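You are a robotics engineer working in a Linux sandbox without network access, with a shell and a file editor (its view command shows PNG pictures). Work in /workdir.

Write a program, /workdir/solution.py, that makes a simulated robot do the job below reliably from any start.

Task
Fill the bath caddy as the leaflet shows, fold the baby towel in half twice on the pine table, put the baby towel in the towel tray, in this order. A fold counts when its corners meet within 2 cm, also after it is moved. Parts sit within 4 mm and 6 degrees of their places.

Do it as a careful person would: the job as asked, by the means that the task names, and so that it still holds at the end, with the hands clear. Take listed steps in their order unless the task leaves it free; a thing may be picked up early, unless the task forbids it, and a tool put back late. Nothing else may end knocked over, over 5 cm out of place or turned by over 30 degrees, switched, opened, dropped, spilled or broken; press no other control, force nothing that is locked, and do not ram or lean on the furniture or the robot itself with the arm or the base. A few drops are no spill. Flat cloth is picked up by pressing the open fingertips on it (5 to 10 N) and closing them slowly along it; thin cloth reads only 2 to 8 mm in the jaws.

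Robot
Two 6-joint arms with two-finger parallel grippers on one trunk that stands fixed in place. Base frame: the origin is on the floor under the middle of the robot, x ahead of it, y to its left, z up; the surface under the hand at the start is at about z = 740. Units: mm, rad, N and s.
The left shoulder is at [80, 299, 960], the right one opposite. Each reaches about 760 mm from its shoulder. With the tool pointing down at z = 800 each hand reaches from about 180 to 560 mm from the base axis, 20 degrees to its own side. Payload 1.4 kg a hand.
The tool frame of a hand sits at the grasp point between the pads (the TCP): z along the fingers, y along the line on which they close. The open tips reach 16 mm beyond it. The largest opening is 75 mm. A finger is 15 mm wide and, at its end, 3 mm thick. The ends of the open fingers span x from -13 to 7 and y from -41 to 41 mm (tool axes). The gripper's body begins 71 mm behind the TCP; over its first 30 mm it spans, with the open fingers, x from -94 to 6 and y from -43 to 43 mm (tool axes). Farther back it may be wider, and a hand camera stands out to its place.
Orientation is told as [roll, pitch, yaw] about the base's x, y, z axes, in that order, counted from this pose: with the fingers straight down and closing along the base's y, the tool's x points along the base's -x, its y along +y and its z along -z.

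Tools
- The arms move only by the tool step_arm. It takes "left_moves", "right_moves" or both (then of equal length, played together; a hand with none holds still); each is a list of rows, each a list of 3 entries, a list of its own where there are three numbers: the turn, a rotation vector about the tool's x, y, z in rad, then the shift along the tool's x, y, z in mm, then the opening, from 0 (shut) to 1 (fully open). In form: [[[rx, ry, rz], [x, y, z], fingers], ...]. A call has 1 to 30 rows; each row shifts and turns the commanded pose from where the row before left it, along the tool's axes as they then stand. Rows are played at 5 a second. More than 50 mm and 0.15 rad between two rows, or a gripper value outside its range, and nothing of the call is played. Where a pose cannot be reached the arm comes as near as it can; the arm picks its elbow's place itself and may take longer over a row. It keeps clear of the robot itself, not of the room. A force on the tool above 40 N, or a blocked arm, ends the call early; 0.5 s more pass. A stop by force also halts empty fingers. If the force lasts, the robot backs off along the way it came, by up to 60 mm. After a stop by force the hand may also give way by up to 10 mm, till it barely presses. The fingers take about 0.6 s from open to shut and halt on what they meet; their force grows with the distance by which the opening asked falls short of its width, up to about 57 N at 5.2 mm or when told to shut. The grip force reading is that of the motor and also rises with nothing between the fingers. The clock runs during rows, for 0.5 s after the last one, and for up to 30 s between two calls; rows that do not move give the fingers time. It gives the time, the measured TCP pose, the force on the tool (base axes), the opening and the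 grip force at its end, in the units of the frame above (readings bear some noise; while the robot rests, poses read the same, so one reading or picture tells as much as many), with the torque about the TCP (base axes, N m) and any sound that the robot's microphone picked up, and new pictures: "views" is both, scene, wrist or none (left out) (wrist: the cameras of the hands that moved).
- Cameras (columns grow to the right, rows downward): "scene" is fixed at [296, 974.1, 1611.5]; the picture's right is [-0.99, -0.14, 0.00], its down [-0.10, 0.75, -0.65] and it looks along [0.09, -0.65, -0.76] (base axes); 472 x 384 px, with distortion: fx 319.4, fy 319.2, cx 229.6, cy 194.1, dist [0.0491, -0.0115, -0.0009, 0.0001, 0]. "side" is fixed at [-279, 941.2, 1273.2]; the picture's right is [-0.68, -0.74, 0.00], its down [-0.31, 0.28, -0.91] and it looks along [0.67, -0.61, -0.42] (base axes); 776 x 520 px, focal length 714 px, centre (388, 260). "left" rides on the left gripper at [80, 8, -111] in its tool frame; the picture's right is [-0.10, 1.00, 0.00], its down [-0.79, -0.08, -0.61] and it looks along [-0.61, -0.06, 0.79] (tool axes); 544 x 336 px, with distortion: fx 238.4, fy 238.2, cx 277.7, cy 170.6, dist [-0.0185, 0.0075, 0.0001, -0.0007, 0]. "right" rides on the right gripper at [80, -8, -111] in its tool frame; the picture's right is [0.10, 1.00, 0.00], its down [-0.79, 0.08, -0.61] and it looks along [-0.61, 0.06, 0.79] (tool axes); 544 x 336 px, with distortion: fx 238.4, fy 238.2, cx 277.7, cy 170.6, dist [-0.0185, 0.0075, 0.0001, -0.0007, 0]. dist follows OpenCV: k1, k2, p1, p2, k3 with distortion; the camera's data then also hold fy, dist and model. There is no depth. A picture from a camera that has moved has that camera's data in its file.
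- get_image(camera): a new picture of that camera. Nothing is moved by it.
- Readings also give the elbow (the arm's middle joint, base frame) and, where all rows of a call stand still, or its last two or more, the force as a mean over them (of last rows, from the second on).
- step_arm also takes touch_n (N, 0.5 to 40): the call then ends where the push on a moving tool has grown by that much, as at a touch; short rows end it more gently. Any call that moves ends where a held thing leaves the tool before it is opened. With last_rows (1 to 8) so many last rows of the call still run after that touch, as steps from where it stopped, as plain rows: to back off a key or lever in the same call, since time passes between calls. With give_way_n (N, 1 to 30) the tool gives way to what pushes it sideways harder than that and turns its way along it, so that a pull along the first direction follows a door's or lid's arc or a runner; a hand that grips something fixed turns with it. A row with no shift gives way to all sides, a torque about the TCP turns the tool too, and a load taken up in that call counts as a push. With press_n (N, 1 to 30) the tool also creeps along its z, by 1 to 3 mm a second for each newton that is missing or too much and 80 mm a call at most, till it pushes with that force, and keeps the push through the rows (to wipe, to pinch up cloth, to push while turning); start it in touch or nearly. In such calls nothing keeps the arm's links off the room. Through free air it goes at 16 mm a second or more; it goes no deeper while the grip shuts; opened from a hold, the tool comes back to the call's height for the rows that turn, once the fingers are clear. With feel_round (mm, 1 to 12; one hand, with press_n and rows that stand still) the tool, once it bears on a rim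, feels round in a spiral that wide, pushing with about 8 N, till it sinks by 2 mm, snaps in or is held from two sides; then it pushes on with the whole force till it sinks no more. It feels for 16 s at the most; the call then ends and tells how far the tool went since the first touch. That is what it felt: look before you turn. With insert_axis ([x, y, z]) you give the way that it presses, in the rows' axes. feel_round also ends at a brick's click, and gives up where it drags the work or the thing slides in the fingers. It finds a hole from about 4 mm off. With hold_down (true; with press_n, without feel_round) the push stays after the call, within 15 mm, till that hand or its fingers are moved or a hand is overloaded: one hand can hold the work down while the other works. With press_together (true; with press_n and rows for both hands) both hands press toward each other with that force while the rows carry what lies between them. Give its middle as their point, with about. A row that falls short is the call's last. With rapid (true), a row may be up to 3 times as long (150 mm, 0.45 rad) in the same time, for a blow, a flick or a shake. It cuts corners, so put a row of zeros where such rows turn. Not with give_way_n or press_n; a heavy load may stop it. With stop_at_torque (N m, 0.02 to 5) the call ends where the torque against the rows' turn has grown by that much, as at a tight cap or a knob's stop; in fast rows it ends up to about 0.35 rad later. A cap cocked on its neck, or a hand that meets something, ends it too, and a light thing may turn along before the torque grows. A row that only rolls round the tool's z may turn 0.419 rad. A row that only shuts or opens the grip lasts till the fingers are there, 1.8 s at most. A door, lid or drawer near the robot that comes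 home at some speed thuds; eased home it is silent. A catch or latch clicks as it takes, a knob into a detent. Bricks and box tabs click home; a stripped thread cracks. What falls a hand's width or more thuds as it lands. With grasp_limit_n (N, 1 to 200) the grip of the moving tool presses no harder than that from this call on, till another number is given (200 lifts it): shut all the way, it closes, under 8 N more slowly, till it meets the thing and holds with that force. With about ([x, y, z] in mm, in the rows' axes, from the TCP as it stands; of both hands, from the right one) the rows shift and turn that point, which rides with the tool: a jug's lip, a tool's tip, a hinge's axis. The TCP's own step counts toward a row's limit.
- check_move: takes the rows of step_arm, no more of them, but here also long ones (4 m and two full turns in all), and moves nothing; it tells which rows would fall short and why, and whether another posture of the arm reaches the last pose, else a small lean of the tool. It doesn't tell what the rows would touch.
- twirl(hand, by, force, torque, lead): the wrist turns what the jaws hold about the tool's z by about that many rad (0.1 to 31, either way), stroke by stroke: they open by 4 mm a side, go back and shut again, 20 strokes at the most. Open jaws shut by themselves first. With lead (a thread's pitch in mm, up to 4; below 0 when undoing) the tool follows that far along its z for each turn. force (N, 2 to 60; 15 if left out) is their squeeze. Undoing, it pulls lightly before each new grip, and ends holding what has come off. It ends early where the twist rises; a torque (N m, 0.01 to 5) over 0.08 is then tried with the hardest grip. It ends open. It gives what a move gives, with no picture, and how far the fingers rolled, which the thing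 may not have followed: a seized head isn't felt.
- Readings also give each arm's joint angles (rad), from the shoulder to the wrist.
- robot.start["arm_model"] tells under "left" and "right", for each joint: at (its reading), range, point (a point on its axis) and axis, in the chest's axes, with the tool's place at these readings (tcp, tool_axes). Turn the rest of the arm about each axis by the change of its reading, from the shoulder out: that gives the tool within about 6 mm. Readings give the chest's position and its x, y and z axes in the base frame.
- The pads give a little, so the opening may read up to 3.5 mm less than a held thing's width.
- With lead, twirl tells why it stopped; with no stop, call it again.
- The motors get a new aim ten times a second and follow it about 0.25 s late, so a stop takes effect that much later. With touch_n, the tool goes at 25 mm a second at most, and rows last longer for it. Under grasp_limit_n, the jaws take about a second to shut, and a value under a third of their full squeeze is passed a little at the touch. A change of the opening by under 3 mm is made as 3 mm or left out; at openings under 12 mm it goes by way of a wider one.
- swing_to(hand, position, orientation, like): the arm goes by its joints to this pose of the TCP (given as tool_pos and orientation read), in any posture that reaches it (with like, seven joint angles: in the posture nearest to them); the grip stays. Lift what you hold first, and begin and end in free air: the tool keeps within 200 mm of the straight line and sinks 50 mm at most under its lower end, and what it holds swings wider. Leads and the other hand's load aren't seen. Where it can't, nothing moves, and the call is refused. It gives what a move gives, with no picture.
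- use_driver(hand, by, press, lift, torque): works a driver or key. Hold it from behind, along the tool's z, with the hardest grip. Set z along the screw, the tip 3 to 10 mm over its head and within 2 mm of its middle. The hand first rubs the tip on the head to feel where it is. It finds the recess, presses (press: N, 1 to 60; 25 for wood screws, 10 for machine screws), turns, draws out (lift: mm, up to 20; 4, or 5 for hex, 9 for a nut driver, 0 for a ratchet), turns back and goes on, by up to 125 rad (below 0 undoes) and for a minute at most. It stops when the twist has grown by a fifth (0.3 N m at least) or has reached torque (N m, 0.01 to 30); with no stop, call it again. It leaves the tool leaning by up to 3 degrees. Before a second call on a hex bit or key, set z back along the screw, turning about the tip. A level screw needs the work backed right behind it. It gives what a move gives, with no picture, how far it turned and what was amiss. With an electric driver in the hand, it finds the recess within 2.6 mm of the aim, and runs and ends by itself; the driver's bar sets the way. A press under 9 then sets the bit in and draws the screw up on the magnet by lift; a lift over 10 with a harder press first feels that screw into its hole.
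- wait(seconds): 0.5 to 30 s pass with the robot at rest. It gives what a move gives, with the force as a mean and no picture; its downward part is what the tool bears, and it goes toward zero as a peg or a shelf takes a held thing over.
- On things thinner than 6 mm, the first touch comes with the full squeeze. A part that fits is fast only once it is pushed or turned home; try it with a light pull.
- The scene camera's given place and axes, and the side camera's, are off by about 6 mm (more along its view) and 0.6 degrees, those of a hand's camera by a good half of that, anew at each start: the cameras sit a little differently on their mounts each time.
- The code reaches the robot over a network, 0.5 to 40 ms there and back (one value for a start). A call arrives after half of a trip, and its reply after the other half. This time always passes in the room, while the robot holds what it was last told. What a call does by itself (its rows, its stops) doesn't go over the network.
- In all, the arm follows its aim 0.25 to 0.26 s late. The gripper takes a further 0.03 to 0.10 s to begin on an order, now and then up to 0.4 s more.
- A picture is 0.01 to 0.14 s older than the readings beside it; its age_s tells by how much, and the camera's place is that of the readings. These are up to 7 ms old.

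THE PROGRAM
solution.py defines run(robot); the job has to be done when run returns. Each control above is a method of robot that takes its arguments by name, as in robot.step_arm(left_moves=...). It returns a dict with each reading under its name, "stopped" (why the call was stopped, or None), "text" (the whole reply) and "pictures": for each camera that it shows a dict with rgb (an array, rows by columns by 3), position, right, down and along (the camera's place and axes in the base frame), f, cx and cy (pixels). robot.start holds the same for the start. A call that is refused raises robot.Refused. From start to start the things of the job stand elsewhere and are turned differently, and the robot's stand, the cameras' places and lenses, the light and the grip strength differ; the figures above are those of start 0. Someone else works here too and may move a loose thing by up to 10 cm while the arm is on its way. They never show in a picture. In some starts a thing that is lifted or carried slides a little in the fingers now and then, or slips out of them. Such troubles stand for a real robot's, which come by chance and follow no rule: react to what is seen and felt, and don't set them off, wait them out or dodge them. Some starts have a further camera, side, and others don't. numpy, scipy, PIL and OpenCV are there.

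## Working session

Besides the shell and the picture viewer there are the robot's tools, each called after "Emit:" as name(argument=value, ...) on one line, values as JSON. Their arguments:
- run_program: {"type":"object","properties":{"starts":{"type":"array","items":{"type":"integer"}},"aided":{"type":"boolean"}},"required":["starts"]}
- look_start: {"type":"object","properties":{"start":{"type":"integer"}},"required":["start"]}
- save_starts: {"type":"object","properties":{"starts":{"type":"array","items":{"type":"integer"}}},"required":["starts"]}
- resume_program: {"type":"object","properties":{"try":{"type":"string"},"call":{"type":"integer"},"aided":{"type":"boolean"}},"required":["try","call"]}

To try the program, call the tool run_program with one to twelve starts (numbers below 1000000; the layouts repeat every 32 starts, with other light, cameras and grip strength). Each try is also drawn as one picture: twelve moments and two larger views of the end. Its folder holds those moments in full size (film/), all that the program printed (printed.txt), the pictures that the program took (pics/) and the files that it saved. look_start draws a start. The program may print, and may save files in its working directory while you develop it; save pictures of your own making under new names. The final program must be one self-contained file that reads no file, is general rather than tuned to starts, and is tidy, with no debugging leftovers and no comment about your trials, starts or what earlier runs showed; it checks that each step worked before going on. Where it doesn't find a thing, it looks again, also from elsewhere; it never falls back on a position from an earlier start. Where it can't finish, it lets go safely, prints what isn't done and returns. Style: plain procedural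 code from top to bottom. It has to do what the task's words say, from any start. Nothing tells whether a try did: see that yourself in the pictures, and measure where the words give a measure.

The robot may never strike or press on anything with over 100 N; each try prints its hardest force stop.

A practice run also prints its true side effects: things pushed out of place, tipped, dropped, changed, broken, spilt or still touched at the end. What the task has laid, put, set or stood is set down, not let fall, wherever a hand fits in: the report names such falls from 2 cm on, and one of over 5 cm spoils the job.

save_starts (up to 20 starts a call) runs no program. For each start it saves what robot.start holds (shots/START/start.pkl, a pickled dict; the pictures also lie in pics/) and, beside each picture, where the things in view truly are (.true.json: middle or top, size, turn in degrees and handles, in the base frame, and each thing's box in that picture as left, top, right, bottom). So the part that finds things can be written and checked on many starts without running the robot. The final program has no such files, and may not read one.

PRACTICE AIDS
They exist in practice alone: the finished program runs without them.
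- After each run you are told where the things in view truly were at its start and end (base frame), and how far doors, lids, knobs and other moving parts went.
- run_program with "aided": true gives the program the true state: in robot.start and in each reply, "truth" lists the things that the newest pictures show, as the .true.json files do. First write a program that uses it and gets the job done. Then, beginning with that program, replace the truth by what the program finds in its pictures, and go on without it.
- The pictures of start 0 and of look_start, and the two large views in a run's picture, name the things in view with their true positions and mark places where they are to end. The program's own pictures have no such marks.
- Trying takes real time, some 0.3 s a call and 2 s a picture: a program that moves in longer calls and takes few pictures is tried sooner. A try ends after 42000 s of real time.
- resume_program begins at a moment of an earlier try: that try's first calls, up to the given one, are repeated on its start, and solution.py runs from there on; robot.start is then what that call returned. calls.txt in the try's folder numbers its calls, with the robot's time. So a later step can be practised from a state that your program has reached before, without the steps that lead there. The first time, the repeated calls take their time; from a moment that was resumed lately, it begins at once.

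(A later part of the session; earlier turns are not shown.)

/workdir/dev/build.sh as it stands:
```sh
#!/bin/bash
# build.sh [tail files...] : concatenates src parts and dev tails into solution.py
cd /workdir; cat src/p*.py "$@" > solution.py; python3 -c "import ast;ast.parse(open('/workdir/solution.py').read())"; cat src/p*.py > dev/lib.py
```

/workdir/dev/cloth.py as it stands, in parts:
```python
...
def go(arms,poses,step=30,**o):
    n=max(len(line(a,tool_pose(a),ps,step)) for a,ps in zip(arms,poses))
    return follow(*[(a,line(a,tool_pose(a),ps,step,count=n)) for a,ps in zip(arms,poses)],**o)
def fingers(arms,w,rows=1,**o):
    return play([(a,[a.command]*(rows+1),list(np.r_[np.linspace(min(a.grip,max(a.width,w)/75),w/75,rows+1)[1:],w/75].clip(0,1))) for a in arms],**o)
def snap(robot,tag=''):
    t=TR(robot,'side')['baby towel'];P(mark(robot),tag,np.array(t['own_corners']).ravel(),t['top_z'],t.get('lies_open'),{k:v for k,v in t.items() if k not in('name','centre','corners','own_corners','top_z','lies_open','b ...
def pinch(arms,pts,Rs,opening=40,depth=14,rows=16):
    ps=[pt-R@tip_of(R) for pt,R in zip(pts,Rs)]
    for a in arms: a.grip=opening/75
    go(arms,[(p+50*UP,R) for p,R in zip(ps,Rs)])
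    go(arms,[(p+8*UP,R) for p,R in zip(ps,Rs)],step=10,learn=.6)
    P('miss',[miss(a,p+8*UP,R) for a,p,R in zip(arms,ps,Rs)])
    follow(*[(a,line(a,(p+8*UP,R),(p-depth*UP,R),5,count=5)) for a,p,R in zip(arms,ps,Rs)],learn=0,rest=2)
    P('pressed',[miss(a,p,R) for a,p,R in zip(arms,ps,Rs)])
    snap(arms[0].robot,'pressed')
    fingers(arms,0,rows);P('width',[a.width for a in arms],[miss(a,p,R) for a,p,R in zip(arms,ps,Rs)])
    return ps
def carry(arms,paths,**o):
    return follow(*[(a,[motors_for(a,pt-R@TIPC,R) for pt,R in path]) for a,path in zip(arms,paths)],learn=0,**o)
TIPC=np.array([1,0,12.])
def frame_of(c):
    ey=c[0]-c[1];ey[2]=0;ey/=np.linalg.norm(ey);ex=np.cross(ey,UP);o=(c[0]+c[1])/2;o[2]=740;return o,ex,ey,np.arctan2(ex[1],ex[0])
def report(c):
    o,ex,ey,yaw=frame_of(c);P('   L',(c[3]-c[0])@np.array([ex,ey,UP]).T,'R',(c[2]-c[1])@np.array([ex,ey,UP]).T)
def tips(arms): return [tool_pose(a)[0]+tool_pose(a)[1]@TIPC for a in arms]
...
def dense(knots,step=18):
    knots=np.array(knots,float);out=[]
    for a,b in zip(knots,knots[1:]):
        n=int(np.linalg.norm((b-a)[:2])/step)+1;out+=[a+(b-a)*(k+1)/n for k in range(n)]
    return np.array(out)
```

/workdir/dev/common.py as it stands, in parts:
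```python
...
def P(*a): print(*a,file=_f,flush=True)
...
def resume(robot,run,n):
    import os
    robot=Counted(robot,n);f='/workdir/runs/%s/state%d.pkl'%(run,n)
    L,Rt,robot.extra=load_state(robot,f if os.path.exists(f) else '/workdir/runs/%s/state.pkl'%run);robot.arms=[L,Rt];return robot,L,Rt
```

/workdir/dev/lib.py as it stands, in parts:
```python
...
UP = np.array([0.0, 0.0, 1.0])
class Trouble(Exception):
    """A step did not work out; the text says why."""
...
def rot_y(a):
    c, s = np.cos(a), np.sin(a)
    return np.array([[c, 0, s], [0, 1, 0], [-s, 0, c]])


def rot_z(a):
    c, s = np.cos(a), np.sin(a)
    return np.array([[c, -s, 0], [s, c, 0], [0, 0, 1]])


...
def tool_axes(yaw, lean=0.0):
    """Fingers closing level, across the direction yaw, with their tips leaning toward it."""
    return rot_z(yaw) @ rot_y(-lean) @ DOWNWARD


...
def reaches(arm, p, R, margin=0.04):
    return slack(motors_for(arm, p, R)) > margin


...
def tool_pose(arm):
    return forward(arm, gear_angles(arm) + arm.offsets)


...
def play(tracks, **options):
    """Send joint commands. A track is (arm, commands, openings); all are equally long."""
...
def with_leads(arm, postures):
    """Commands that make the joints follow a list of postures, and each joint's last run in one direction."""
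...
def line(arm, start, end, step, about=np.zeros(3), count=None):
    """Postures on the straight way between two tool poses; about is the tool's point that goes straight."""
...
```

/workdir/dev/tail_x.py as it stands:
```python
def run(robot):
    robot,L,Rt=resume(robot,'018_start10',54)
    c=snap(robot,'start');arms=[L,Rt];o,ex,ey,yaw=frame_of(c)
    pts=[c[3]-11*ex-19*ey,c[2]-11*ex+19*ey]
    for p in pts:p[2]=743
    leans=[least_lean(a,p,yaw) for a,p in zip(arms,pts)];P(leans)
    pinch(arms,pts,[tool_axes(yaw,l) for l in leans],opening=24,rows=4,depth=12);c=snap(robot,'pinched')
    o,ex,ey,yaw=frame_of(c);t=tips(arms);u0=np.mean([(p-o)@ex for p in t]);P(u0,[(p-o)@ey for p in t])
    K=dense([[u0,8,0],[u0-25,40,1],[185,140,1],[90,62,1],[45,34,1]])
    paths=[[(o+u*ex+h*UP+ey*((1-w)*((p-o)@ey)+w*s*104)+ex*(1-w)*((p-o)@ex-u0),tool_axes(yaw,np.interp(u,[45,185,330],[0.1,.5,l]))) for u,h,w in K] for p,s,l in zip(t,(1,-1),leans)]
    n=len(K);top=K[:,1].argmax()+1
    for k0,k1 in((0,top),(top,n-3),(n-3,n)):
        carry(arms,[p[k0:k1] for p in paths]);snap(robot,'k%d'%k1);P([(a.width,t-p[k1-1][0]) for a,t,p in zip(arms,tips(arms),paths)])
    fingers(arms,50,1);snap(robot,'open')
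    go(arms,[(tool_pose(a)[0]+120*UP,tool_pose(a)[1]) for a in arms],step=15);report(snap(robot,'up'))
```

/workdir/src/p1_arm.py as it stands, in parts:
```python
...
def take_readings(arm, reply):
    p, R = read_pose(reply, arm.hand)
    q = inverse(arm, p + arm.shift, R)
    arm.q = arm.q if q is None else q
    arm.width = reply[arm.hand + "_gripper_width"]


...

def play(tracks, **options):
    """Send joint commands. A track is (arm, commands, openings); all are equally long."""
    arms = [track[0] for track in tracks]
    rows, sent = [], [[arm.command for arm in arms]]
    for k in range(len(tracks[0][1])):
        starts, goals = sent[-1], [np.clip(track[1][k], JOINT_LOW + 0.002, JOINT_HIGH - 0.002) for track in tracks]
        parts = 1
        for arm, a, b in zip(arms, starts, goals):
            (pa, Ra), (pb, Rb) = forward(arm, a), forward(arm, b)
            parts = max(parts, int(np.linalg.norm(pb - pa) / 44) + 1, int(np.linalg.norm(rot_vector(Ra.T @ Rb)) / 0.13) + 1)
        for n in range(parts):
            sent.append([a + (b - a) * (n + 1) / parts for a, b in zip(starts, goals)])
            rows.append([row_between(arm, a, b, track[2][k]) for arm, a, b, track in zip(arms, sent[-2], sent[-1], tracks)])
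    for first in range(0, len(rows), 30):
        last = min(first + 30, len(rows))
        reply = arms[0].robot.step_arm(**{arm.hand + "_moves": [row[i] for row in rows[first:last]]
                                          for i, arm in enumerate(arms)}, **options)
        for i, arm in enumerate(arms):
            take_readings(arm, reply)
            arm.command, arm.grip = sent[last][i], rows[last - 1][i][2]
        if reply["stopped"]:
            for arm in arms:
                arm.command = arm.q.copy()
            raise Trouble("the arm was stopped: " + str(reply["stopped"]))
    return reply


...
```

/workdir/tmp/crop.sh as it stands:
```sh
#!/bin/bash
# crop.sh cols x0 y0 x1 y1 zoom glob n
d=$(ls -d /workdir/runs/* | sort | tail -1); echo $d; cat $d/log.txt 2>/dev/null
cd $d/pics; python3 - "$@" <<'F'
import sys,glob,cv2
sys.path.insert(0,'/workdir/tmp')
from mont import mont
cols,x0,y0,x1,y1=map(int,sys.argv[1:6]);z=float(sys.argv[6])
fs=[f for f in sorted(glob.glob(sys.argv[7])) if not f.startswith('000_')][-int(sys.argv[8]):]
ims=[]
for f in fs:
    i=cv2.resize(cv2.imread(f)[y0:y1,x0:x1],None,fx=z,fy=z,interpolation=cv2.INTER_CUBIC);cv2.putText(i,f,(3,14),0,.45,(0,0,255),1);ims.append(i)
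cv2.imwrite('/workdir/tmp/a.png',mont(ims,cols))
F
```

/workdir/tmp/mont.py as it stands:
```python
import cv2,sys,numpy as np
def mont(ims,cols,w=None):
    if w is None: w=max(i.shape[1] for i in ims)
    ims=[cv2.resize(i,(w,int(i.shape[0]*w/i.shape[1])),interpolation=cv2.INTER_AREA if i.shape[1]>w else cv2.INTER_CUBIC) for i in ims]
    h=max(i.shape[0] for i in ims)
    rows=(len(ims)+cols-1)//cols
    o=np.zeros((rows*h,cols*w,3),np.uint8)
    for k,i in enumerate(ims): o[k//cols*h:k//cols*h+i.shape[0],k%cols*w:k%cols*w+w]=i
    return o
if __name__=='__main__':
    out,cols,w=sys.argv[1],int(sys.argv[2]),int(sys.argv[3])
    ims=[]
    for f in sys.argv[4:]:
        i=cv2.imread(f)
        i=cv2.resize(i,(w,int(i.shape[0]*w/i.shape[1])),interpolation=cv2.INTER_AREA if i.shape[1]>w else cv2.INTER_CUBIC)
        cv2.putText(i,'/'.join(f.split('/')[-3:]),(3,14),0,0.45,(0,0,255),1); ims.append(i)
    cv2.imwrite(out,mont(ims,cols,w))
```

Emit:
resume_program(try="018_start10", call=54, aided=true)

```text
start 10: the program ran to its end; ended at 106 s after 17 calls; force stops 0; side effects: none; picture: runs/022_start10/film.png
truly, at the start (base frame, mm): bath caddy middle [509.0, 408.0, 760.0], turned -90.0 degrees; bath foam bottle middle [640.0, 632.0, 802.0], turned 59.0 degrees; shampoo bottle middle [447.0, 669.0, 799.0], turned 23.0 degrees; body milk bottle middle [631.0, 406.0, 794.0], turned -1.0 degrees; massage oil bottle middle [287.0, 553.0, 789.0], turned -96.0 degrees; caddy divider middle [318.0, 673.0, 769.0], turned -83.0 degrees; caddy divider middle [325.0, 622.0, 769.0], turned -83.0 degrees; baby soap middle [361.0, 499.0, 752.0], turned -90.0 degrees; cream jar middle [613.0, 723.0, 763.0], turned -1.0 degrees; little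 duck middle [292.0, 465.0, 764.0], turned 53.0 degrees; baby hairbrush middle [305.0, 357.0, 805.0], turned -74.0 degrees; bath thermometer middle [363.0, 377.0, 797.0], turned -74.0 degrees; baby towel middle [440.0, 95.0, 745.0], its own corners [[278.0, 233.0, 743.0], [266.0, -26.0, 743.0], [602.0, -21.0, 743.0], [616.0, 205.0, 743.0]], 96% lying open; pine table top [645.0, 250.0, 740.0], turned -90.0 degrees; towel tray top [416.0, -143.0, 744.0], turned -85.0 degrees; brush block middle [334.0, 368.0, 756.0], turned -74.0 degrees
truly, at the end (base frame, mm): bath caddy middle [509.0, 408.0, 760.0], turned -90.0 degrees; bath foam bottle middle [640.0, 632.0, 802.0], turned 59.0 degrees; shampoo bottle middle [447.0, 669.0, 799.0], turned 23.0 degrees; body milk bottle middle [631.0, 406.0, 794.0], turned -1.0 degrees; massage oil bottle middle [287.0, 553.0, 789.0], turned -96.0 degrees; caddy divider middle [318.0, 673.0, 769.0], turned -83.0 degrees; caddy divider middle [325.0, 622.0, 769.0], turned -83.0 degrees; baby soap middle [361.0, 499.0, 752.0], turned -90.0 degrees; cream jar middle [613.0, 723.0, 763.0], turned -1.0 degrees; little duck middle [292.0, 465.0, 764.0], turned 53.0 degrees; baby hairbrush middle [305.0, 357.0, 805.0], turned -74.0 degrees; bath thermometer middle [363.0, 377.0, 797.0], turned -74.0 degrees; baby towel middle [444.0, 95.0, 744.0], its own corners [[285.0, 234.0, 743.0], [267.0, -25.0, 743.0], [605.0, -23.0, 743.0], [620.0, 206.0, 743.0]], 98% lying open; pine table top [645.0, 250.0, 740.0], turned -90.0 degrees; towel tray top [416.0, -143.0, 744.0], turned -85.0 degrees; brush block middle [334.0, 368.0, 756.0], turned -74.0 degrees
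```

```bash
cd /workdir && tmp/crop.sh 3 200 190 560 420 1.3 '*side.png' 6
```

```text
/workdir/runs/022_start10
55 start [278. 233. 743. 266. -26. 743. 602. -21. 743. 616. 205. 743.] 770.0 0.96 {}
[np.float64(0.4), np.float64(0.65)]
miss [array([ 0.1, -2.5, -0.1]), array([2.3, 4.6, 4.2])]
pressed [array([-3.7, -1.2, -2.4]), array([-4.6, -0.1,  2. ])]
59 pressed [279. 233. 743. 266. -27. 743. 606. -19. 742. 618. 204. 742.] 771.0 0.97 {}
width [0.0, 0.0] [array([-9.7,  1.9, -2.3]), array([-6.6, -0.6,  2.4])]
61 pinched [285. 234. 743. 267. -25. 743. 607. -16. 742. 622. 204. 743.] 769.0 0.97 {}
333.8032183364222 [np.float64(103.44302473201553), np.float64(-82.6849727762426)]
63 k12 [285. 234. 743. 267. -25. 743. 605. -23. 743. 620. 206. 743.] 767.0 0.98 {}
[(0.0, array([-0.7,  1.1, -2. ])), (0.0, array([ 1.6,  1.4, -0.3]))]
65 k19 [285. 234. 743. 267. -25. 743. 605. -23. 743. 620. 206. 743.] 767.0 0.98 {}
[(0.0, array([-0.1,  2.2, -0.3])), (0.0, array([ 1.8, -1.6,  1. ]))]
67 k22 [285. 234. 743. 267. -25. 743. 605. -23. 743. 620. 206. 743.] 767.0 0.98 {}
[(0.0, array([-1.4,  0.3,  2.2])), (0.0, array([ 2.7, -1.1,  1.7]))]
69 open [285. 234. 743. 267. -25. 743. 605. -23. 743. 620. 206. 743.] 767.0 0.98 {}
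71 up [285. 234. 743. 267. -25. 743. 605. -23. 743. 620. 206. 743.] 767.0 0.98 {}
   L [336.1  -4.7   0. ] R [337.   25.4   0. ]
```

View /workdir/tmp/a.png

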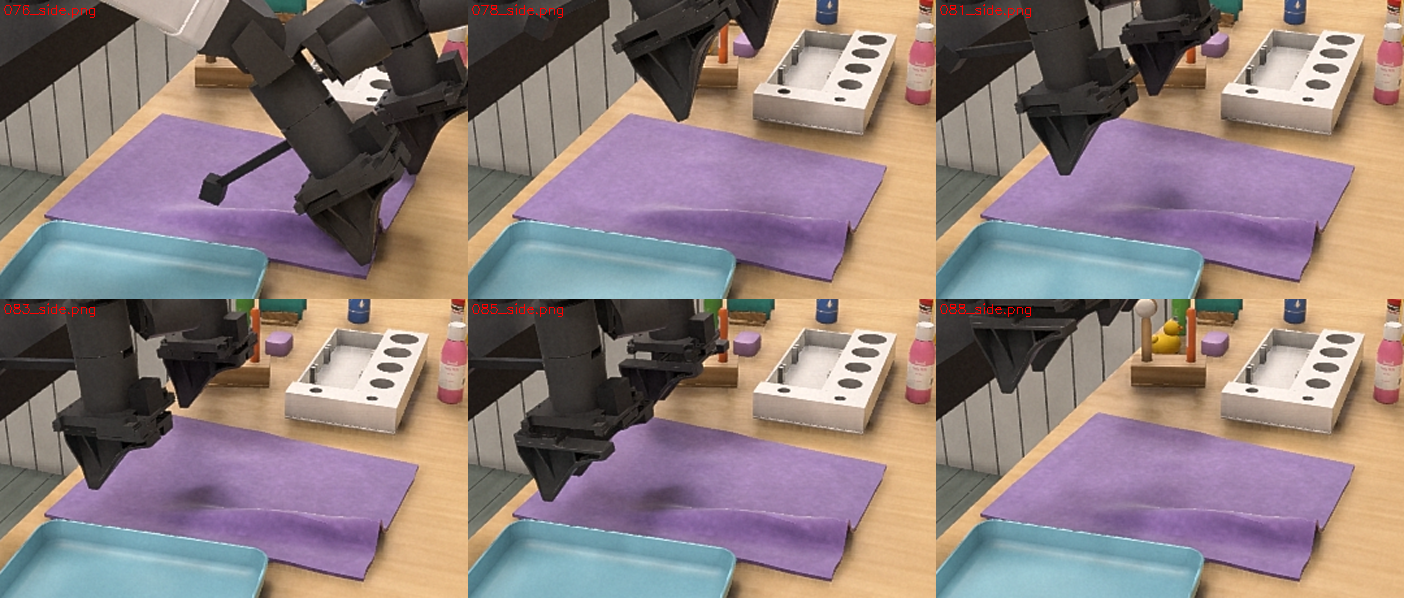

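```bash
cd /workdir && python3 - <<'E'
s=open('dev/cloth.py').read()
s=s.replace("(p-depth*UP,R),5,count=5)","(p-depth*UP-0.8*depth*R[:,2]*[1,1,0],R),5,count=5)")
open('dev/cloth.py','w').write(s)
s=open('dev/tail_x.py').read()
s=s.replace("opening=24,rows=4,depth=12","opening=34,rows=8,depth=14").replace("-19*ey","-24*ey").replace("+19*ey","+24*ey").replace("s*104","s*96")
open('dev/tail_x.py','w').write(s)
E
dev/build.sh dev/common.py dev/cloth.py dev/tail_x.py
```

```text
(no output)
```

Emit:
resume_program(try="018_start10", call=54, aided=true)

```text
start 10: the program ran to its end; ended at 106 s after 17 calls; force stops 0; side effects: none; picture: runs/023_start10/film.png
truly, at the start (base frame, mm): bath caddy middle [509.0, 408.0, 760.0], turned -90.0 degrees; bath foam bottle middle [640.0, 632.0, 802.0], turned 59.0 degrees; shampoo bottle middle [447.0, 669.0, 799.0], turned 23.0 degrees; body milk bottle middle [631.0, 406.0, 794.0], turned -1.0 degrees; massage oil bottle middle [287.0, 553.0, 789.0], turned -96.0 degrees; caddy divider middle [318.0, 673.0, 769.0], turned -83.0 degrees; caddy divider middle [325.0, 622.0, 769.0], turned -83.0 degrees; baby soap middle [361.0, 499.0, 752.0], turned -90.0 degrees; cream jar middle [613.0, 723.0, 763.0], turned -1.0 degrees; little duck middle [292.0, 465.0, 764.0], turned 53.0 degrees; baby hairbrush middle [305.0, 357.0, 805.0], turned -74.0 degrees; bath thermometer middle [363.0, 377.0, 797.0], turned -74.0 degrees; baby towel middle [440.0, 95.0, 745.0], its own corners [[278.0, 233.0, 743.0], [266.0, -26.0, 743.0], [602.0, -21.0, 743.0], [616.0, 205.0, 743.0]], 96% lying open; pine table top [645.0, 250.0, 740.0], turned -90.0 degrees; towel tray top [416.0, -143.0, 744.0], turned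 -85.0 degrees; brush block middle [334.0, 368.0, 756.0], turned -74.0 degrees
truly, at the end (base frame, mm): bath caddy middle [509.0, 408.0, 760.0], turned -90.0 degrees; bath foam bottle middle [640.0, 632.0, 802.0], turned 59.0 degrees; shampoo bottle middle [447.0, 669.0, 799.0], turned 23.0 degrees; body milk bottle middle [631.0, 406.0, 794.0], turned -1.0 degrees; massage oil bottle middle [287.0, 553.0, 789.0], turned -96.0 degrees; caddy divider middle [318.0, 673.0, 769.0], turned -83.0 degrees; caddy divider middle [325.0, 622.0, 769.0], turned -83.0 degrees; baby soap middle [361.0, 499.0, 752.0], turned -90.0 degrees; cream jar middle [613.0, 723.0, 763.0], turned -1.0 degrees; little duck middle [292.0, 465.0, 764.0], turned 53.0 degrees; baby hairbrush middle [305.0, 357.0, 805.0], turned -74.0 degrees; bath thermometer middle [363.0, 377.0, 797.0], turned -74.0 degrees; baby towel middle [357.0, 102.0, 747.0], its own corners [[294.0, 236.0, 743.0], [277.0, -23.0, 743.0], [343.0, -17.0, 755.0], [348.0, 228.0, 758.0]], 47% lying open; pine table top [645.0, 250.0, 740.0], turned -90.0 degrees; towel tray top [416.0, -143.0, 744.0], turned -85.0 degrees; brush block middle [334.0, 368.0, 756.0], turned -74.0 degrees
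```

```bash
cd /workdir && tmp/crop.sh 3 200 190 560 420 1.3 '*side.png' 6
```

```text
/workdir/runs/023_start10
55 start [278. 233. 743. 266. -26. 743. 602. -21. 743. 616. 205. 743.] 770.0 0.96 {}
[np.float64(0.4), np.float64(0.65)]
miss [array([ 0.1, -3.2, -0.1]), array([3.5, 5.1, 6.1])]
pressed [array([-1.8, -0.9, -1.5]), array([-6.4, -1.3,  3.4])]
59 pressed [280. 232. 743. 271. -28. 743. 610. -17. 741. 618. 202. 741.] 770.0 0.96 {}
width [3.6, 3.2] [array([-10.7,   2.8,  -2.2]), array([-7.7, -2.5,  3.6])]
61 pinched [297. 236. 743. 277. -23. 743. 610.   3. 741. 617. 194. 742.] 760.0 0.93 {}
324.16943947567916 [np.float64(97.42195403599474), np.float64(-75.97623045534684)]
63 k12 [297. 236. 743. 277. -22. 743. 470.  -1. 873. 479. 194. 858.] 892.0 0.58 {}
[(3.6, array([ 2.4, -2.3, -2.2])), (3.1, array([ 1.2,  3.6, -0.2]))]
65 k19 [297. 236. 743. 277. -22. 743. 378.   6. 795. 380. 203. 783.] 821.0 0.51 {}
[(3.6, array([ 1.1, -3. ,  0.7])), (3.1, array([5.2, 4.4, 1.9]))]
67 k22 [294. 236. 743. 277. -23. 743. 333.   9. 768. 334. 208. 757.] 796.0 0.47 {}
[(3.6, array([ 0.8, -3.4, -0. ])), (3.1, array([5.8, 3.7, 3.9]))]
69 open [294. 236. 743. 277. -23. 743. 343. -17. 755. 348. 228. 758.] 764.0 0.47 {}
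71 up [294. 236. 743. 277. -23. 743. 343. -17. 755. 348. 228. 758.] 764.0 0.47 {}
   L [54.4 -4.4 15. ] R [65.5 10.3 12. ]
```

View /workdir/tmp/a.png

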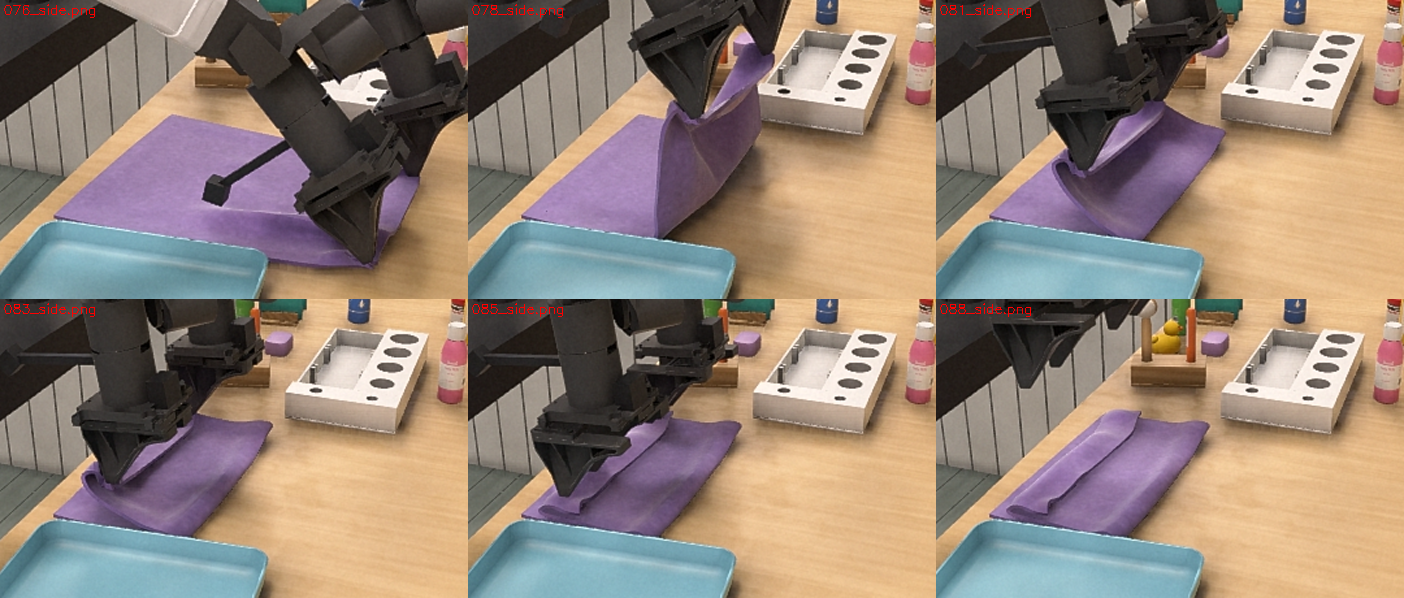

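```bash
cd /workdir && cat >> dev/cloth.py <<'E'
def shift(arms,d,n,grips=None,**o):
    tr=[]
    for a,di in zip(arms,d if np.ndim(d)>1 else [d]*len(arms)):
        p,R=tool_pose(a);cm,_=with_leads(a,line(a,(p,R),(p+di,R),1,count=n));tr.append((a,cm,[a.grip]*n if grips is None else list(np.array(grips)/75)))
    return play(tr,**o)
E
cat > dev/tail_x.py <<'E'
def run(robot):
    robot,L,Rt=resume(robot,'023_start10',67)
    arms=[L,Rt];c=snap(robot,'start');o,ex,ey,yaw=frame_of(c)
    shift(arms,-20*ex-3*UP,4);snap(robot,'a')
    shift(arms,-20*ex-3*UP,4);snap(robot,'b')
    shift(arms,-30*ex,3,[10,20,40]);snap(robot,'c')
    go(arms,[(tool_pose(a)[0]+120*UP,tool_pose(a)[1]) for a in arms],step=15);report(snap(robot,'up'))
E
dev/build.sh dev/common.py dev/cloth.py dev/tail_x.py
```

```text
(no output)
```

Emit:
resume_program(try="023_start10", call=67, aided=true)

```text
start 10: the program ran to its end; ended at 109 s after 9 calls; force stops 0; side effects: none; picture: runs/024_start10/film.png
truly, at the start (base frame, mm): bath caddy middle [509.0, 408.0, 760.0], turned -90.0 degrees; bath foam bottle middle [640.0, 632.0, 802.0], turned 59.0 degrees; shampoo bottle middle [447.0, 669.0, 799.0], turned 23.0 degrees; body milk bottle middle [631.0, 406.0, 794.0], turned -1.0 degrees; massage oil bottle middle [287.0, 553.0, 789.0], turned -96.0 degrees; caddy divider middle [318.0, 673.0, 769.0], turned -83.0 degrees; caddy divider middle [325.0, 622.0, 769.0], turned -83.0 degrees; baby soap middle [361.0, 499.0, 752.0], turned -90.0 degrees; cream jar middle [613.0, 723.0, 763.0], turned -1.0 degrees; little duck middle [292.0, 465.0, 764.0], turned 53.0 degrees; baby hairbrush middle [305.0, 357.0, 805.0], turned -74.0 degrees; bath thermometer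 middle [363.0, 377.0, 797.0], turned -74.0 degrees; baby towel middle [440.0, 95.0, 745.0], its own corners [[278.0, 233.0, 743.0], [266.0, -26.0, 743.0], [602.0, -21.0, 743.0], [616.0, 205.0, 743.0]], 96% lying open; pine table top [645.0, 250.0, 740.0], turned -90.0 degrees; towel tray top [416.0, -143.0, 744.0], turned -85.0 degrees; brush block middle [334.0, 368.0, 756.0], turned -74.0 degrees
truly, at the end (base frame, mm): bath caddy middle [509.0, 408.0, 760.0], turned -90.0 degrees; bath foam bottle middle [640.0, 632.0, 802.0], turned 59.0 degrees; shampoo bottle middle [447.0, 669.0, 799.0], turned 23.0 degrees; body milk bottle middle [631.0, 406.0, 794.0], turned -1.0 degrees; massage oil bottle middle [287.0, 553.0, 789.0], turned -96.0 degrees; caddy divider middle [318.0, 673.0, 769.0], turned -83.0 degrees; caddy divider middle [325.0, 622.0, 769.0], turned -83.0 degrees; baby soap middle [361.0, 499.0, 752.0], turned -90.0 degrees; cream jar middle [613.0, 723.0, 763.0], turned -1.0 degrees; little duck middle [292.0, 465.0, 764.0], turned 53.0 degrees; baby hairbrush middle [305.0, 357.0, 805.0], turned -74.0 degrees; bath thermometer middle [363.0, 377.0, 797.0], turned -74.0 degrees; baby towel middle [328.0, 105.0, 748.0], its own corners [[260.0, 232.0, 743.0], [267.0, -27.0, 743.0], [285.0, -11.0, 763.0], [279.0, 212.0, 781.0]], 46% lying open; pine table top [645.0, 250.0, 740.0], turned -90.0 degrees; towel tray top [416.0, -143.0, 744.0], turned -85.0 degrees; brush block middle [334.0, 368.0, 756.0], turned -74.0 degrees
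```

```bash
cd /workdir && tmp/crop.sh 4 190 210 480 400 1.4 '*side.png' 4
```

```text
/workdir/runs/024_start10
68 start [294. 236. 743. 277. -23. 743. 333.   9. 768. 334. 208. 757.] 796.0 0.47 {}
70 a [279. 235. 743. 273. -25. 743. 315.  11. 761. 316. 210. 757.] 790.0 0.45 {}
72 b [262. 232. 743. 267. -27. 743. 298.  13. 756. 298. 209. 753.] 784.0 0.44 {}
74 c [260. 232. 743. 267. -27. 743. 284. -12. 756. 277. 210. 782.] 782.0 0.46 {}
76 up [260. 232. 743. 267. -27. 743. 285. -11. 763. 279. 212. 781.] 781.0 0.46 {}
   L [ 18.5 -20.5  38. ] R [18.4 15.5 20. ]
```

View /workdir/tmp/a.png

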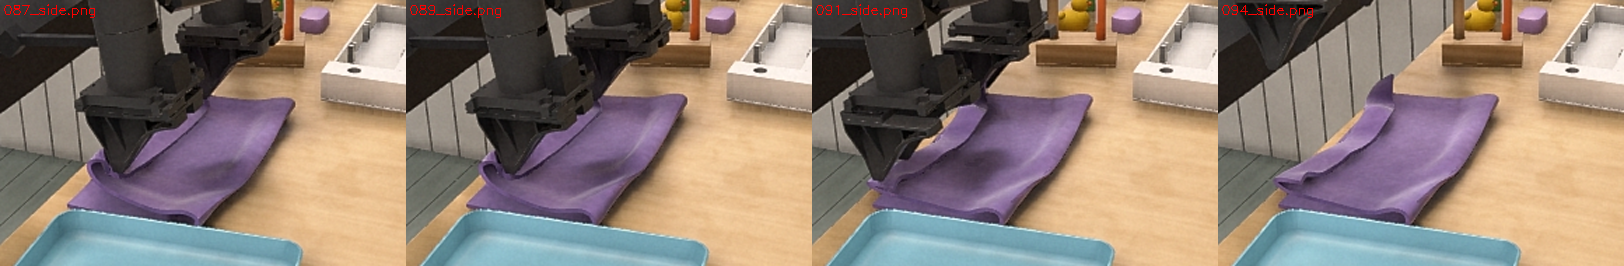

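```bash
cd /workdir
cat > dev/tail_x.py <<'E'
def run(robot):
    robot,L,Rt=resume(robot,'018_start10',54)
    c=snap(robot,'start');arms=[L,Rt];o,ex,ey,yaw=frame_of(c)
    def ax(s,l): return rot_z(yaw)@rot_y(-l)@tool_axes(-s*np.pi/2,-0.15)
    pts=[c[0]+18*ex-18*ey,c[1]+18*ex+18*ey]
    for p in pts:p[2]=743
    go(arms,[(p+150*UP,ax(s,0)) for p,s in zip(pts,(1,-1))])
    pinch(arms,pts,[ax(1,0),ax(-1,0)],opening=34,rows=8,depth=14);c2=snap(robot,'pinched')
    t=tips(arms);u0=np.mean([(p-o)@ex for p in t]);P(u0,[(p-o)@ey for p in t])
    K=dense([[u0,8,0],[u0+25,40,1],[169,140,1],[270,55,1],[315,25,1]])
    def pose(a,s,p,u,h,w):
        pt=o+u*ex+h*UP+ey*((p-o)@ey)
        for l in np.arange(0,1.2,.02):
            if reaches(a,pt-ax(s,l)@TIPC,ax(s,l),.08): return pt,ax(s,l)
    paths=[[pose(a,s,p,*k) for k in K] for a,p,s in zip(arms,t,(1,-1))];P([p[-1][1][:,2]*100 for p in paths])
    n=len(K);top=K[:,1].argmax()+1
    for k0,k1 in((0,top),(top,n-3),(n-3,n)):
        carry(arms,[p[k0:k1] for p in paths]);snap(robot,'k%d'%k1);P([(a.width,t-p[k1-1][0]) for a,t,p in zip(arms,tips(arms),paths)])
    fingers(arms,30,1);snap(robot,'open')
    shift(arms,60*UP+15*ex,4);report(snap(robot,'up'))
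E
dev/build.sh dev/common.py dev/cloth.py dev/tail_x.py
```

```text
(no output)
```

Emit:
resume_program(try="018_start10", call=54, aided=true)

```text
start 10: the program crashed; ended at 92 s after 4 calls; force stops 0; side effects: none; picture: runs/025_start10/film.png
truly, at the start (base frame, mm): bath caddy middle [509.0, 408.0, 760.0], turned -90.0 degrees; bath foam bottle middle [640.0, 632.0, 802.0], turned 59.0 degrees; shampoo bottle middle [447.0, 669.0, 799.0], turned 23.0 degrees; body milk bottle middle [631.0, 406.0, 794.0], turned -1.0 degrees; massage oil bottle middle [287.0, 553.0, 789.0], turned -96.0 degrees; caddy divider middle [318.0, 673.0, 769.0], turned -83.0 degrees; caddy divider middle [325.0, 622.0, 769.0], turned -83.0 degrees; baby soap middle [361.0, 499.0, 752.0], turned -90.0 degrees; cream jar middle [613.0, 723.0, 763.0], turned -1.0 degrees; little duck middle [292.0, 465.0, 764.0], turned 53.0 degrees; baby hairbrush middle [305.0, 357.0, 805.0], turned -74.0 degrees; bath thermometer middle [363.0, 377.0, 797.0], turned -74.0 degrees; baby towel middle [440.0, 95.0, 745.0], its own corners [[278.0, 233.0, 743.0], [266.0, -26.0, 743.0], [602.0, -21.0, 743.0], [616.0, 205.0, 743.0]], 96% lying open; pine table top [645.0, 250.0, 740.0], turned -90.0 degrees; towel tray top [416.0, -143.0, 744.0], turned -85.0 degrees; brush block middle [334.0, 368.0, 756.0], turned -74.0 degrees
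truly, at the end (base frame, mm): bath caddy middle [509.0, 408.0, 760.0], turned -90.0 degrees; bath foam bottle middle [640.0, 632.0, 802.0], turned 59.0 degrees; shampoo bottle middle [447.0, 669.0, 799.0], turned 23.0 degrees; body milk bottle middle [631.0, 406.0, 794.0], turned -1.0 degrees; massage oil bottle middle [287.0, 553.0, 789.0], turned -96.0 degrees; caddy divider middle [318.0, 673.0, 769.0], turned -83.0 degrees; caddy divider middle [325.0, 622.0, 769.0], turned -83.0 degrees; baby soap middle [361.0, 499.0, 752.0], turned -90.0 degrees; cream jar middle [613.0, 723.0, 763.0], turned -1.0 degrees; little duck middle [292.0, 465.0, 764.0], turned 53.0 degrees; baby hairbrush middle [305.0, 357.0, 805.0], turned -74.0 degrees; bath thermometer middle [363.0, 377.0, 797.0], turned -74.0 degrees; baby towel middle [440.0, 95.0, 745.0], its own corners [[278.0, 233.0, 743.0], [266.0, -26.0, 743.0], [602.0, -21.0, 743.0], [616.0, 205.0, 743.0]], 96% lying open; pine table top [645.0, 250.0, 740.0], turned -90.0 degrees; towel tray top [416.0, -143.0, 744.0], turned -85.0 degrees; brush block middle [334.0, 368.0, 756.0], turned -74.0 degrees
Traceback (most recent call last):
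  File "solution.py", line 652, in run
    pinch(arms,pts,[ax(1,0),ax(-1,0)],opening=34,rows=8,depth=14);c2=snap(robot,'pinched')
    ~~~~~^^^^^^^^^^^^^^^^^^^^^^^^^^^^^^^^^^^^^^^^^^^^^^^^^^^^^^^^
  File "solution.py", line 619, in pinch
    go(arms,[(p+8*UP,R) for p,R in zip(ps,Rs)],step=10,learn=.6)
    ~~^^^^^^^^^^^^^^^^^^^^^^^^^^^^^^^^^^^^^^^^^^^^^^^^^^^^^^^^^^
  File "solution.py", line 610, in go
    return follow(*[(a,line(a,tool_pose(a),ps,step,count=n)) for a,ps in zip(arms,poses)],**o)
  File "solution.py", line 228, in follow
    reply = play([(arm, commands + commands[-1:] * rest, [arm.grip] * (len(commands) + rest))
  File "solution.py", line 208, in play
    raise Trouble("the arm was stopped: " + str(reply["stopped"]))
<run_path>.Trouble: the arm was stopped: stopped in row 12 (left hand): the arm was blocked (arm near the other arm); the commanded pose is now the measured one
```

```bash
cd /workdir && tmp/crop.sh 3 200 190 560 420 1.3 '*side.png' 6
```

```text
/workdir/runs/025_start10
55 start [278. 233. 743. 266. -26. 743. 602. -21. 743. 616. 205. 743.] 770.0 0.96 {}
```

View /workdir/tmp/a.png

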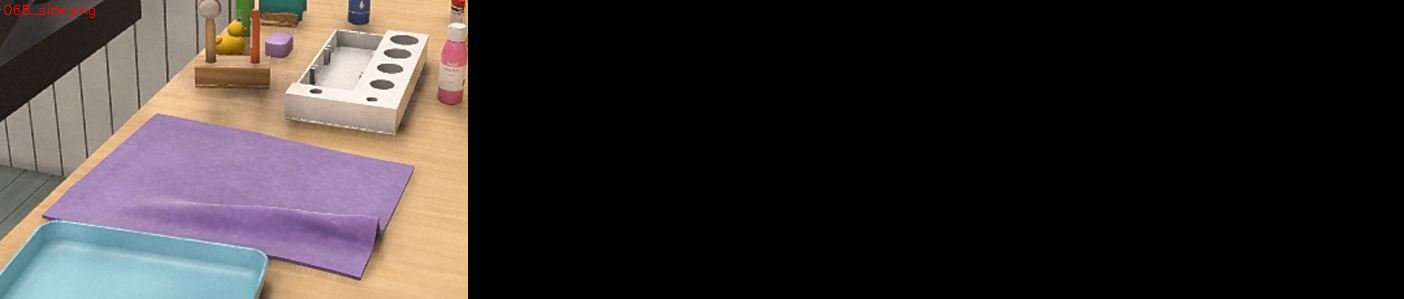

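```bash
cd /workdir && sed -i 's/,-0.15)/,0.12)/' dev/tail_x.py && dev/build.sh dev/common.py dev/cloth.py dev/tail_x.py
```

```text
(no output)
```

Emit:
resume_program(try="018_start10", call=54, aided=true)

```text
start 10: the program crashed; ended at 97 s after 7 calls; force stops 0; side effects: bp towel is still touched; picture: runs/026_start10/film.png
truly, at the start (base frame, mm): bath caddy middle [509.0, 408.0, 760.0], turned -90.0 degrees; bath foam bottle middle [640.0, 632.0, 802.0], turned 59.0 degrees; shampoo bottle middle [447.0, 669.0, 799.0], turned 23.0 degrees; body milk bottle middle [631.0, 406.0, 794.0], turned -1.0 degrees; massage oil bottle middle [287.0, 553.0, 789.0], turned -96.0 degrees; caddy divider middle [318.0, 673.0, 769.0], turned -83.0 degrees; caddy divider middle [325.0, 622.0, 769.0], turned -83.0 degrees; baby soap middle [361.0, 499.0, 752.0], turned -90.0 degrees; cream jar middle [613.0, 723.0, 763.0], turned -1.0 degrees; little duck middle [292.0, 465.0, 764.0], turned 53.0 degrees; baby hairbrush middle [305.0, 357.0, 805.0], turned -74.0 degrees; bath thermometer middle [363.0, 377.0, 797.0], turned -74.0 degrees; baby towel middle [440.0, 95.0, 745.0], its own corners [[278.0, 233.0, 743.0], [266.0, -26.0, 743.0], [602.0, -21.0, 743.0], [616.0, 205.0, 743.0]], 96% lying open; pine table top [645.0, 250.0, 740.0], turned -90.0 degrees; towel tray top [416.0, -143.0, 744.0], turned -85.0 degrees; brush block middle [334.0, 368.0, 756.0], turned -74.0 degrees
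truly, at the end (base frame, mm): bath caddy middle [509.0, 408.0, 760.0], turned -90.0 degrees; bath foam bottle middle [640.0, 632.0, 802.0], turned 59.0 degrees; shampoo bottle middle [447.0, 669.0, 799.0], turned 23.0 degrees; body milk bottle middle [631.0, 406.0, 794.0], turned -1.0 degrees; massage oil bottle middle [287.0, 553.0, 789.0], turned -96.0 degrees; caddy divider middle [318.0, 673.0, 769.0], turned -83.0 degrees; caddy divider middle [325.0, 622.0, 769.0], turned -83.0 degrees; baby soap middle [361.0, 499.0, 752.0], turned -90.0 degrees; cream jar middle [613.0, 723.0, 763.0], turned -1.0 degrees; little duck middle [292.0, 465.0, 764.0], turned 53.0 degrees; baby hairbrush middle [305.0, 357.0, 805.0], turned -74.0 degrees; bath thermometer middle [363.0, 377.0, 797.0], turned -74.0 degrees; baby towel middle [436.0, 91.0, 743.0], its own corners [[304.0, 228.0, 742.0], [270.0, -18.0, 743.0], [589.0, -50.0, 743.0], [610.0, 208.0, 743.0]], 96% lying open; pine table top [645.0, 250.0, 740.0], turned -90.0 degrees; towel tray top [416.0, -143.0, 744.0], turned -85.0 degrees; brush block middle [334.0, 368.0, 756.0], turned -74.0 degrees
Traceback (most recent call last):
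  File "solution.py", line 652, in run
    pinch(arms,pts,[ax(1,0),ax(-1,0)],opening=34,rows=8,depth=14);c2=snap(robot,'pinched')
    ~~~~~^^^^^^^^^^^^^^^^^^^^^^^^^^^^^^^^^^^^^^^^^^^^^^^^^^^^^^^^
  File "solution.py", line 624, in pinch
    fingers(arms,0,rows);P('width',[a.width for a in arms],[miss(a,p,R) for a,p,R in zip(arms,ps,Rs)])
    ~~~~~~~^^^^^^^^^^^^^
  File "solution.py", line 612, in fingers
    return play([(a,[a.command]*(rows+1),list(np.r_[np.linspace(min(a.grip,max(a.width,w)/75),w/75,rows+1)[1:],w/75].clip(0,1))) for a in arms],**o)
  File "solution.py", line 208, in play
    raise Trouble("the arm was stopped: " + str(reply["stopped"]))
<run_path>.Trouble: the arm was stopped: stopped in row 6 (right hand): the held thing left the tool; the commanded pose is now the measured one
```

```bash
cd /workdir && tmp/crop.sh 3 200 190 560 420 1.3 '*side.png' 6
```

```text
/workdir/runs/026_start10
55 start [278. 233. 743. 266. -26. 743. 602. -21. 743. 616. 205. 743.] 770.0 0.96 {}
miss [array([0.7, 0.1, 0.1]), array([-1.6,  2.7, -1.5])]
pressed [array([-0.3, -0.2, -1.1]), array([-2. ,  0.1,  1.4])]
60 pressed [278. 233. 743. 266. -26. 743. 602. -21. 743. 616. 205. 743.] 770.0 0.96 {}
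```

View /workdir/tmp/a.png

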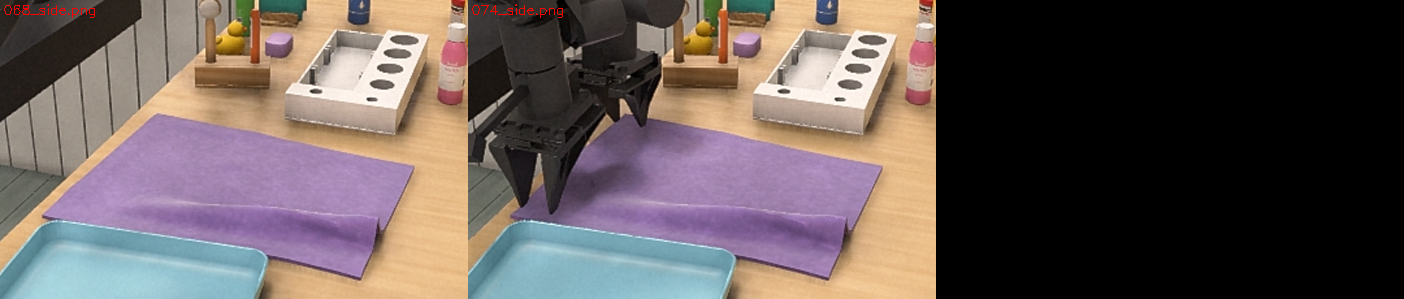

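```bash
cd /workdir && grep -h -B3 -A6 "swing_to" runs/01[4-7]*/solution.py | head -40; grep -l swing_to runs/*/solution.py
```

```text
        play([(A,[A.command]*2,[A.grip]*2)]);rep('still')
        play([(A,[motors_for(A,p+d*UP,R)+lead for d in(30,45,60)],[A.grip]*3)]);rep('up60')
        pr,Rr=forward(A,A.q);j=robot.wait(seconds=.5)
        r=robot.swing_to(hand='right',position=j['right_tool_pos'],orientation=j['right_orientation'],like=j['right_joint angles']);take_readings(A,r);A.command=inverse(A,read_pose(j,'right')[0]+A.shift,read_pose(j,'right')[1]);rep('swing %.1f'%(r['t']-j['t']))
        P('after',move(A,p+15*UP,R,15*UP,tries=1));rep('hover')
        move(A,p+150*UP,R)
runs/017_start25/solution.py
```

```bash
cd /workdir && python3 - <<'E'
s=open('src/p1_arm.py').read()
s=s.replace('''        if reply["stopped"]:
            for arm in arms:
                arm.command = arm.q.copy()
            raise Trouble("the arm was stopped: " + str(reply["stopped"]))
''','''        if reply["stopped"]:
            for arm in arms:
                regain_command(arm, reply)
            raise Trouble(str(reply["stopped"]))
''')
s=s.replace('''def play(tracks''','''def regain_command(arm, reply):
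    """After a stop the command is unknown: set it to the pose that the arm has."""
    arm.command, arm.remainder = arm.q.copy(), np.zeros(6)
    try:
        take_readings(arm, arm.robot.swing_to(hand=arm.hand, position=reply[arm.hand + "_tool_pos"], like=reply[arm.hand + "_joint angles"],
                                              orientation=reply[arm.hand + "_orientation"]))
    except arm.robot.Refused:
        pass


def play(tracks''')
open('src/p1_arm.py','w').write(s)
s=open('dev/cloth.py').read()
s=s.replace("    fingers(arms,0,rows);P(","""    try: fingers(arms,0,rows)
    except Trouble as e:
        P('STOP',e,[a.width for a in arms]);fingers(arms,0,1)
    P(""")
open('dev/cloth.py','w').write(s)
E
sed -i 's/c\[0\]+18\*ex-18\*ey,c\[1\]+18\*ex+18\*ey/c[0]+25*ex-16*ey,c[1]+25*ex+16*ey/' dev/tail_x.py && dev/build.sh dev/common.py dev/cloth.py dev/tail_x.py
```

```text
(no output)
```

Emit:
resume_program(try="018_start10", call=54, aided=true)

```text
start 10: the program crashed; ended at 112 s after 19 calls; force stops 0; side effects: bp towel is still touched; picture: runs/027_start10/film.png
truly, at the start (base frame, mm): bath caddy middle [509.0, 408.0, 760.0], turned -90.0 degrees; bath foam bottle middle [640.0, 632.0, 802.0], turned 59.0 degrees; shampoo bottle middle [447.0, 669.0, 799.0], turned 23.0 degrees; body milk bottle middle [631.0, 406.0, 794.0], turned -1.0 degrees; massage oil bottle middle [287.0, 553.0, 789.0], turned -96.0 degrees; caddy divider middle [318.0, 673.0, 769.0], turned -83.0 degrees; caddy divider middle [325.0, 622.0, 769.0], turned -83.0 degrees; baby soap middle [361.0, 499.0, 752.0], turned -90.0 degrees; cream jar middle [613.0, 723.0, 763.0], turned -1.0 degrees; little duck middle [292.0, 465.0, 764.0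], turned 53.0 degrees; baby hairbrush middle [305.0, 357.0, 805.0], turned -74.0 degrees; bath thermometer middle [363.0, 377.0, 797.0], turned -74.0 degrees; baby towel middle [440.0, 95.0, 745.0], its own corners [[278.0, 233.0, 743.0], [266.0, -26.0, 743.0], [602.0, -21.0, 743.0], [616.0, 205.0, 743.0]], 96% lying open; pine table top [645.0, 250.0, 740.0], turned -90.0 degrees; towel tray top [416.0, -143.0, 744.0], turned -85.0 degrees; brush block middle [334.0, 368.0, 756.0], turned -74.0 degrees
truly, at the end (base frame, mm): bath caddy middle [509.0, 408.0, 760.0], turned -90.0 degrees; bath foam bottle middle [640.0, 632.0, 802.0], turned 59.0 degrees; shampoo bottle middle [447.0, 669.0, 799.0], turned 23.0 degrees; body milk bottle middle [631.0, 406.0, 794.0], turned -1.0 degrees; massage oil bottle middle [287.0, 553.0, 789.0], turned -96.0 degrees; caddy divider middle [318.0, 673.0, 769.0], turned -83.0 degrees; caddy divider middle [325.0, 622.0, 769.0], turned -83.0 degrees; baby soap middle [361.0, 499.0, 752.0], turned -90.0 degrees; cream jar middle [613.0, 723.0, 763.0], turned -1.0 degrees; little duck middle [292.0, 465.0, 764.0], turned 53.0 degrees; baby hairbrush middle [305.0, 357.0, 805.0], turned -74.0 degrees; bath thermometer middle [363.0, 377.0, 797.0], turned -74.0 degrees; baby towel middle [533.0, 86.0, 747.0], its own corners [[581.0, 217.0, 758.0], [556.0, -32.0, 755.0], [588.0, -51.0, 743.0], [618.0, 202.0, 743.0]], 47% lying open; pine table top [645.0, 250.0, 740.0], turned -90.0 degrees; towel tray top [416.0, -143.0, 744.0], turned -85.0 degrees; towel tray middle [416.0, -143.0, 754.0], turned -85.0 degrees
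Traceback (most recent call last):
  File "solution.py", line 677, in run
    shift(arms,60*UP+15*ex,4);report(snap(robot,'up'))
    ~~~~~^^^^^^^^^^^^^^^^^^^^
  File "solution.py", line 656, in shift
    p,R=tool_pose(a);cm,_=with_leads(a,line(a,(p,R),(p+di,R),1,count=n));tr.append((a,cm,[a.grip]*n if grips is None else list(np.array(grips)/75)))
                                       ~~~~^^^^^^^^^^^^^^^^^^^^^^^^^^^^
  File "solution.py", line 258, in line
    raise Trouble("a pose is out of reach")
<run_path>.Trouble: a pose is out of reach
```

```bash
cd /workdir && tmp/crop.sh 3 200 190 560 420 1.3 '*side.png' 6
```

```text
/workdir/runs/027_start10
55 start [278. 233. 743. 266. -26. 743. 602. -21. 743. 616. 205. 743.] 770.0 0.96 {}
miss [array([ 0.6, -0. ,  0.5]), array([-1.9,  1.9, -2.1])]
pressed [array([ 0.4, -1. , -0.8]), array([-1.9,  1.5,  1.7])]
60 pressed [278. 233. 741. 266. -26. 743. 602. -21. 743. 616. 205. 743.] 770.0 0.97 {}
STOP stopped in row 3 (right hand): the held thing left the tool; the commanded pose is now the measured one [21.4, 19.7]
width [7.5, 6.6] [array([-8.1, -1.6, -1.5]), array([-2.5,  0.5,  1.4])]
65 pinched [309. 228. 742. 278. -24. 743. 576. -53. 743. 610. 202. 743.] 757.0 0.94 {}
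30.50796028440046 [np.float64(110.28298922825388), np.float64(-108.48777151733438)]
[array([  9.3, -12.4, -98.8]), array([ 35.5,  10.3, -92.9])]
67 k12 [445. 219. 875. 419. -27. 866. 576. -53. 743. 610. 202. 743.] 890.0 0.54 {}
[(7.1, array([ 0.9, -2.2,  1.8])), (6.3, array([0. , 3.8, 0.4]))]
69 k21 [557. 212. 782. 521. -35. 769. 576. -53. 743. 610. 202. 743.] 795.0 0.5 {}
[(7.1, array([ 0.6, -3.3,  2.4])), (6.1, array([ -9. ,  -0.7, -10.1]))]
71 k24 [591. 208. 762. 560. -33. 756. 587. -51. 743. 618. 202. 743.] 775.0 0.46 {}
[(7.1, array([ 1.4, -4.9,  4.7])), (6.3, array([-3.6,  4.7, -1.3]))]
73 open [581. 217. 758. 556. -32. 755. 588. -51. 743. 618. 202. 743.] 767.0 0.47 {}
```

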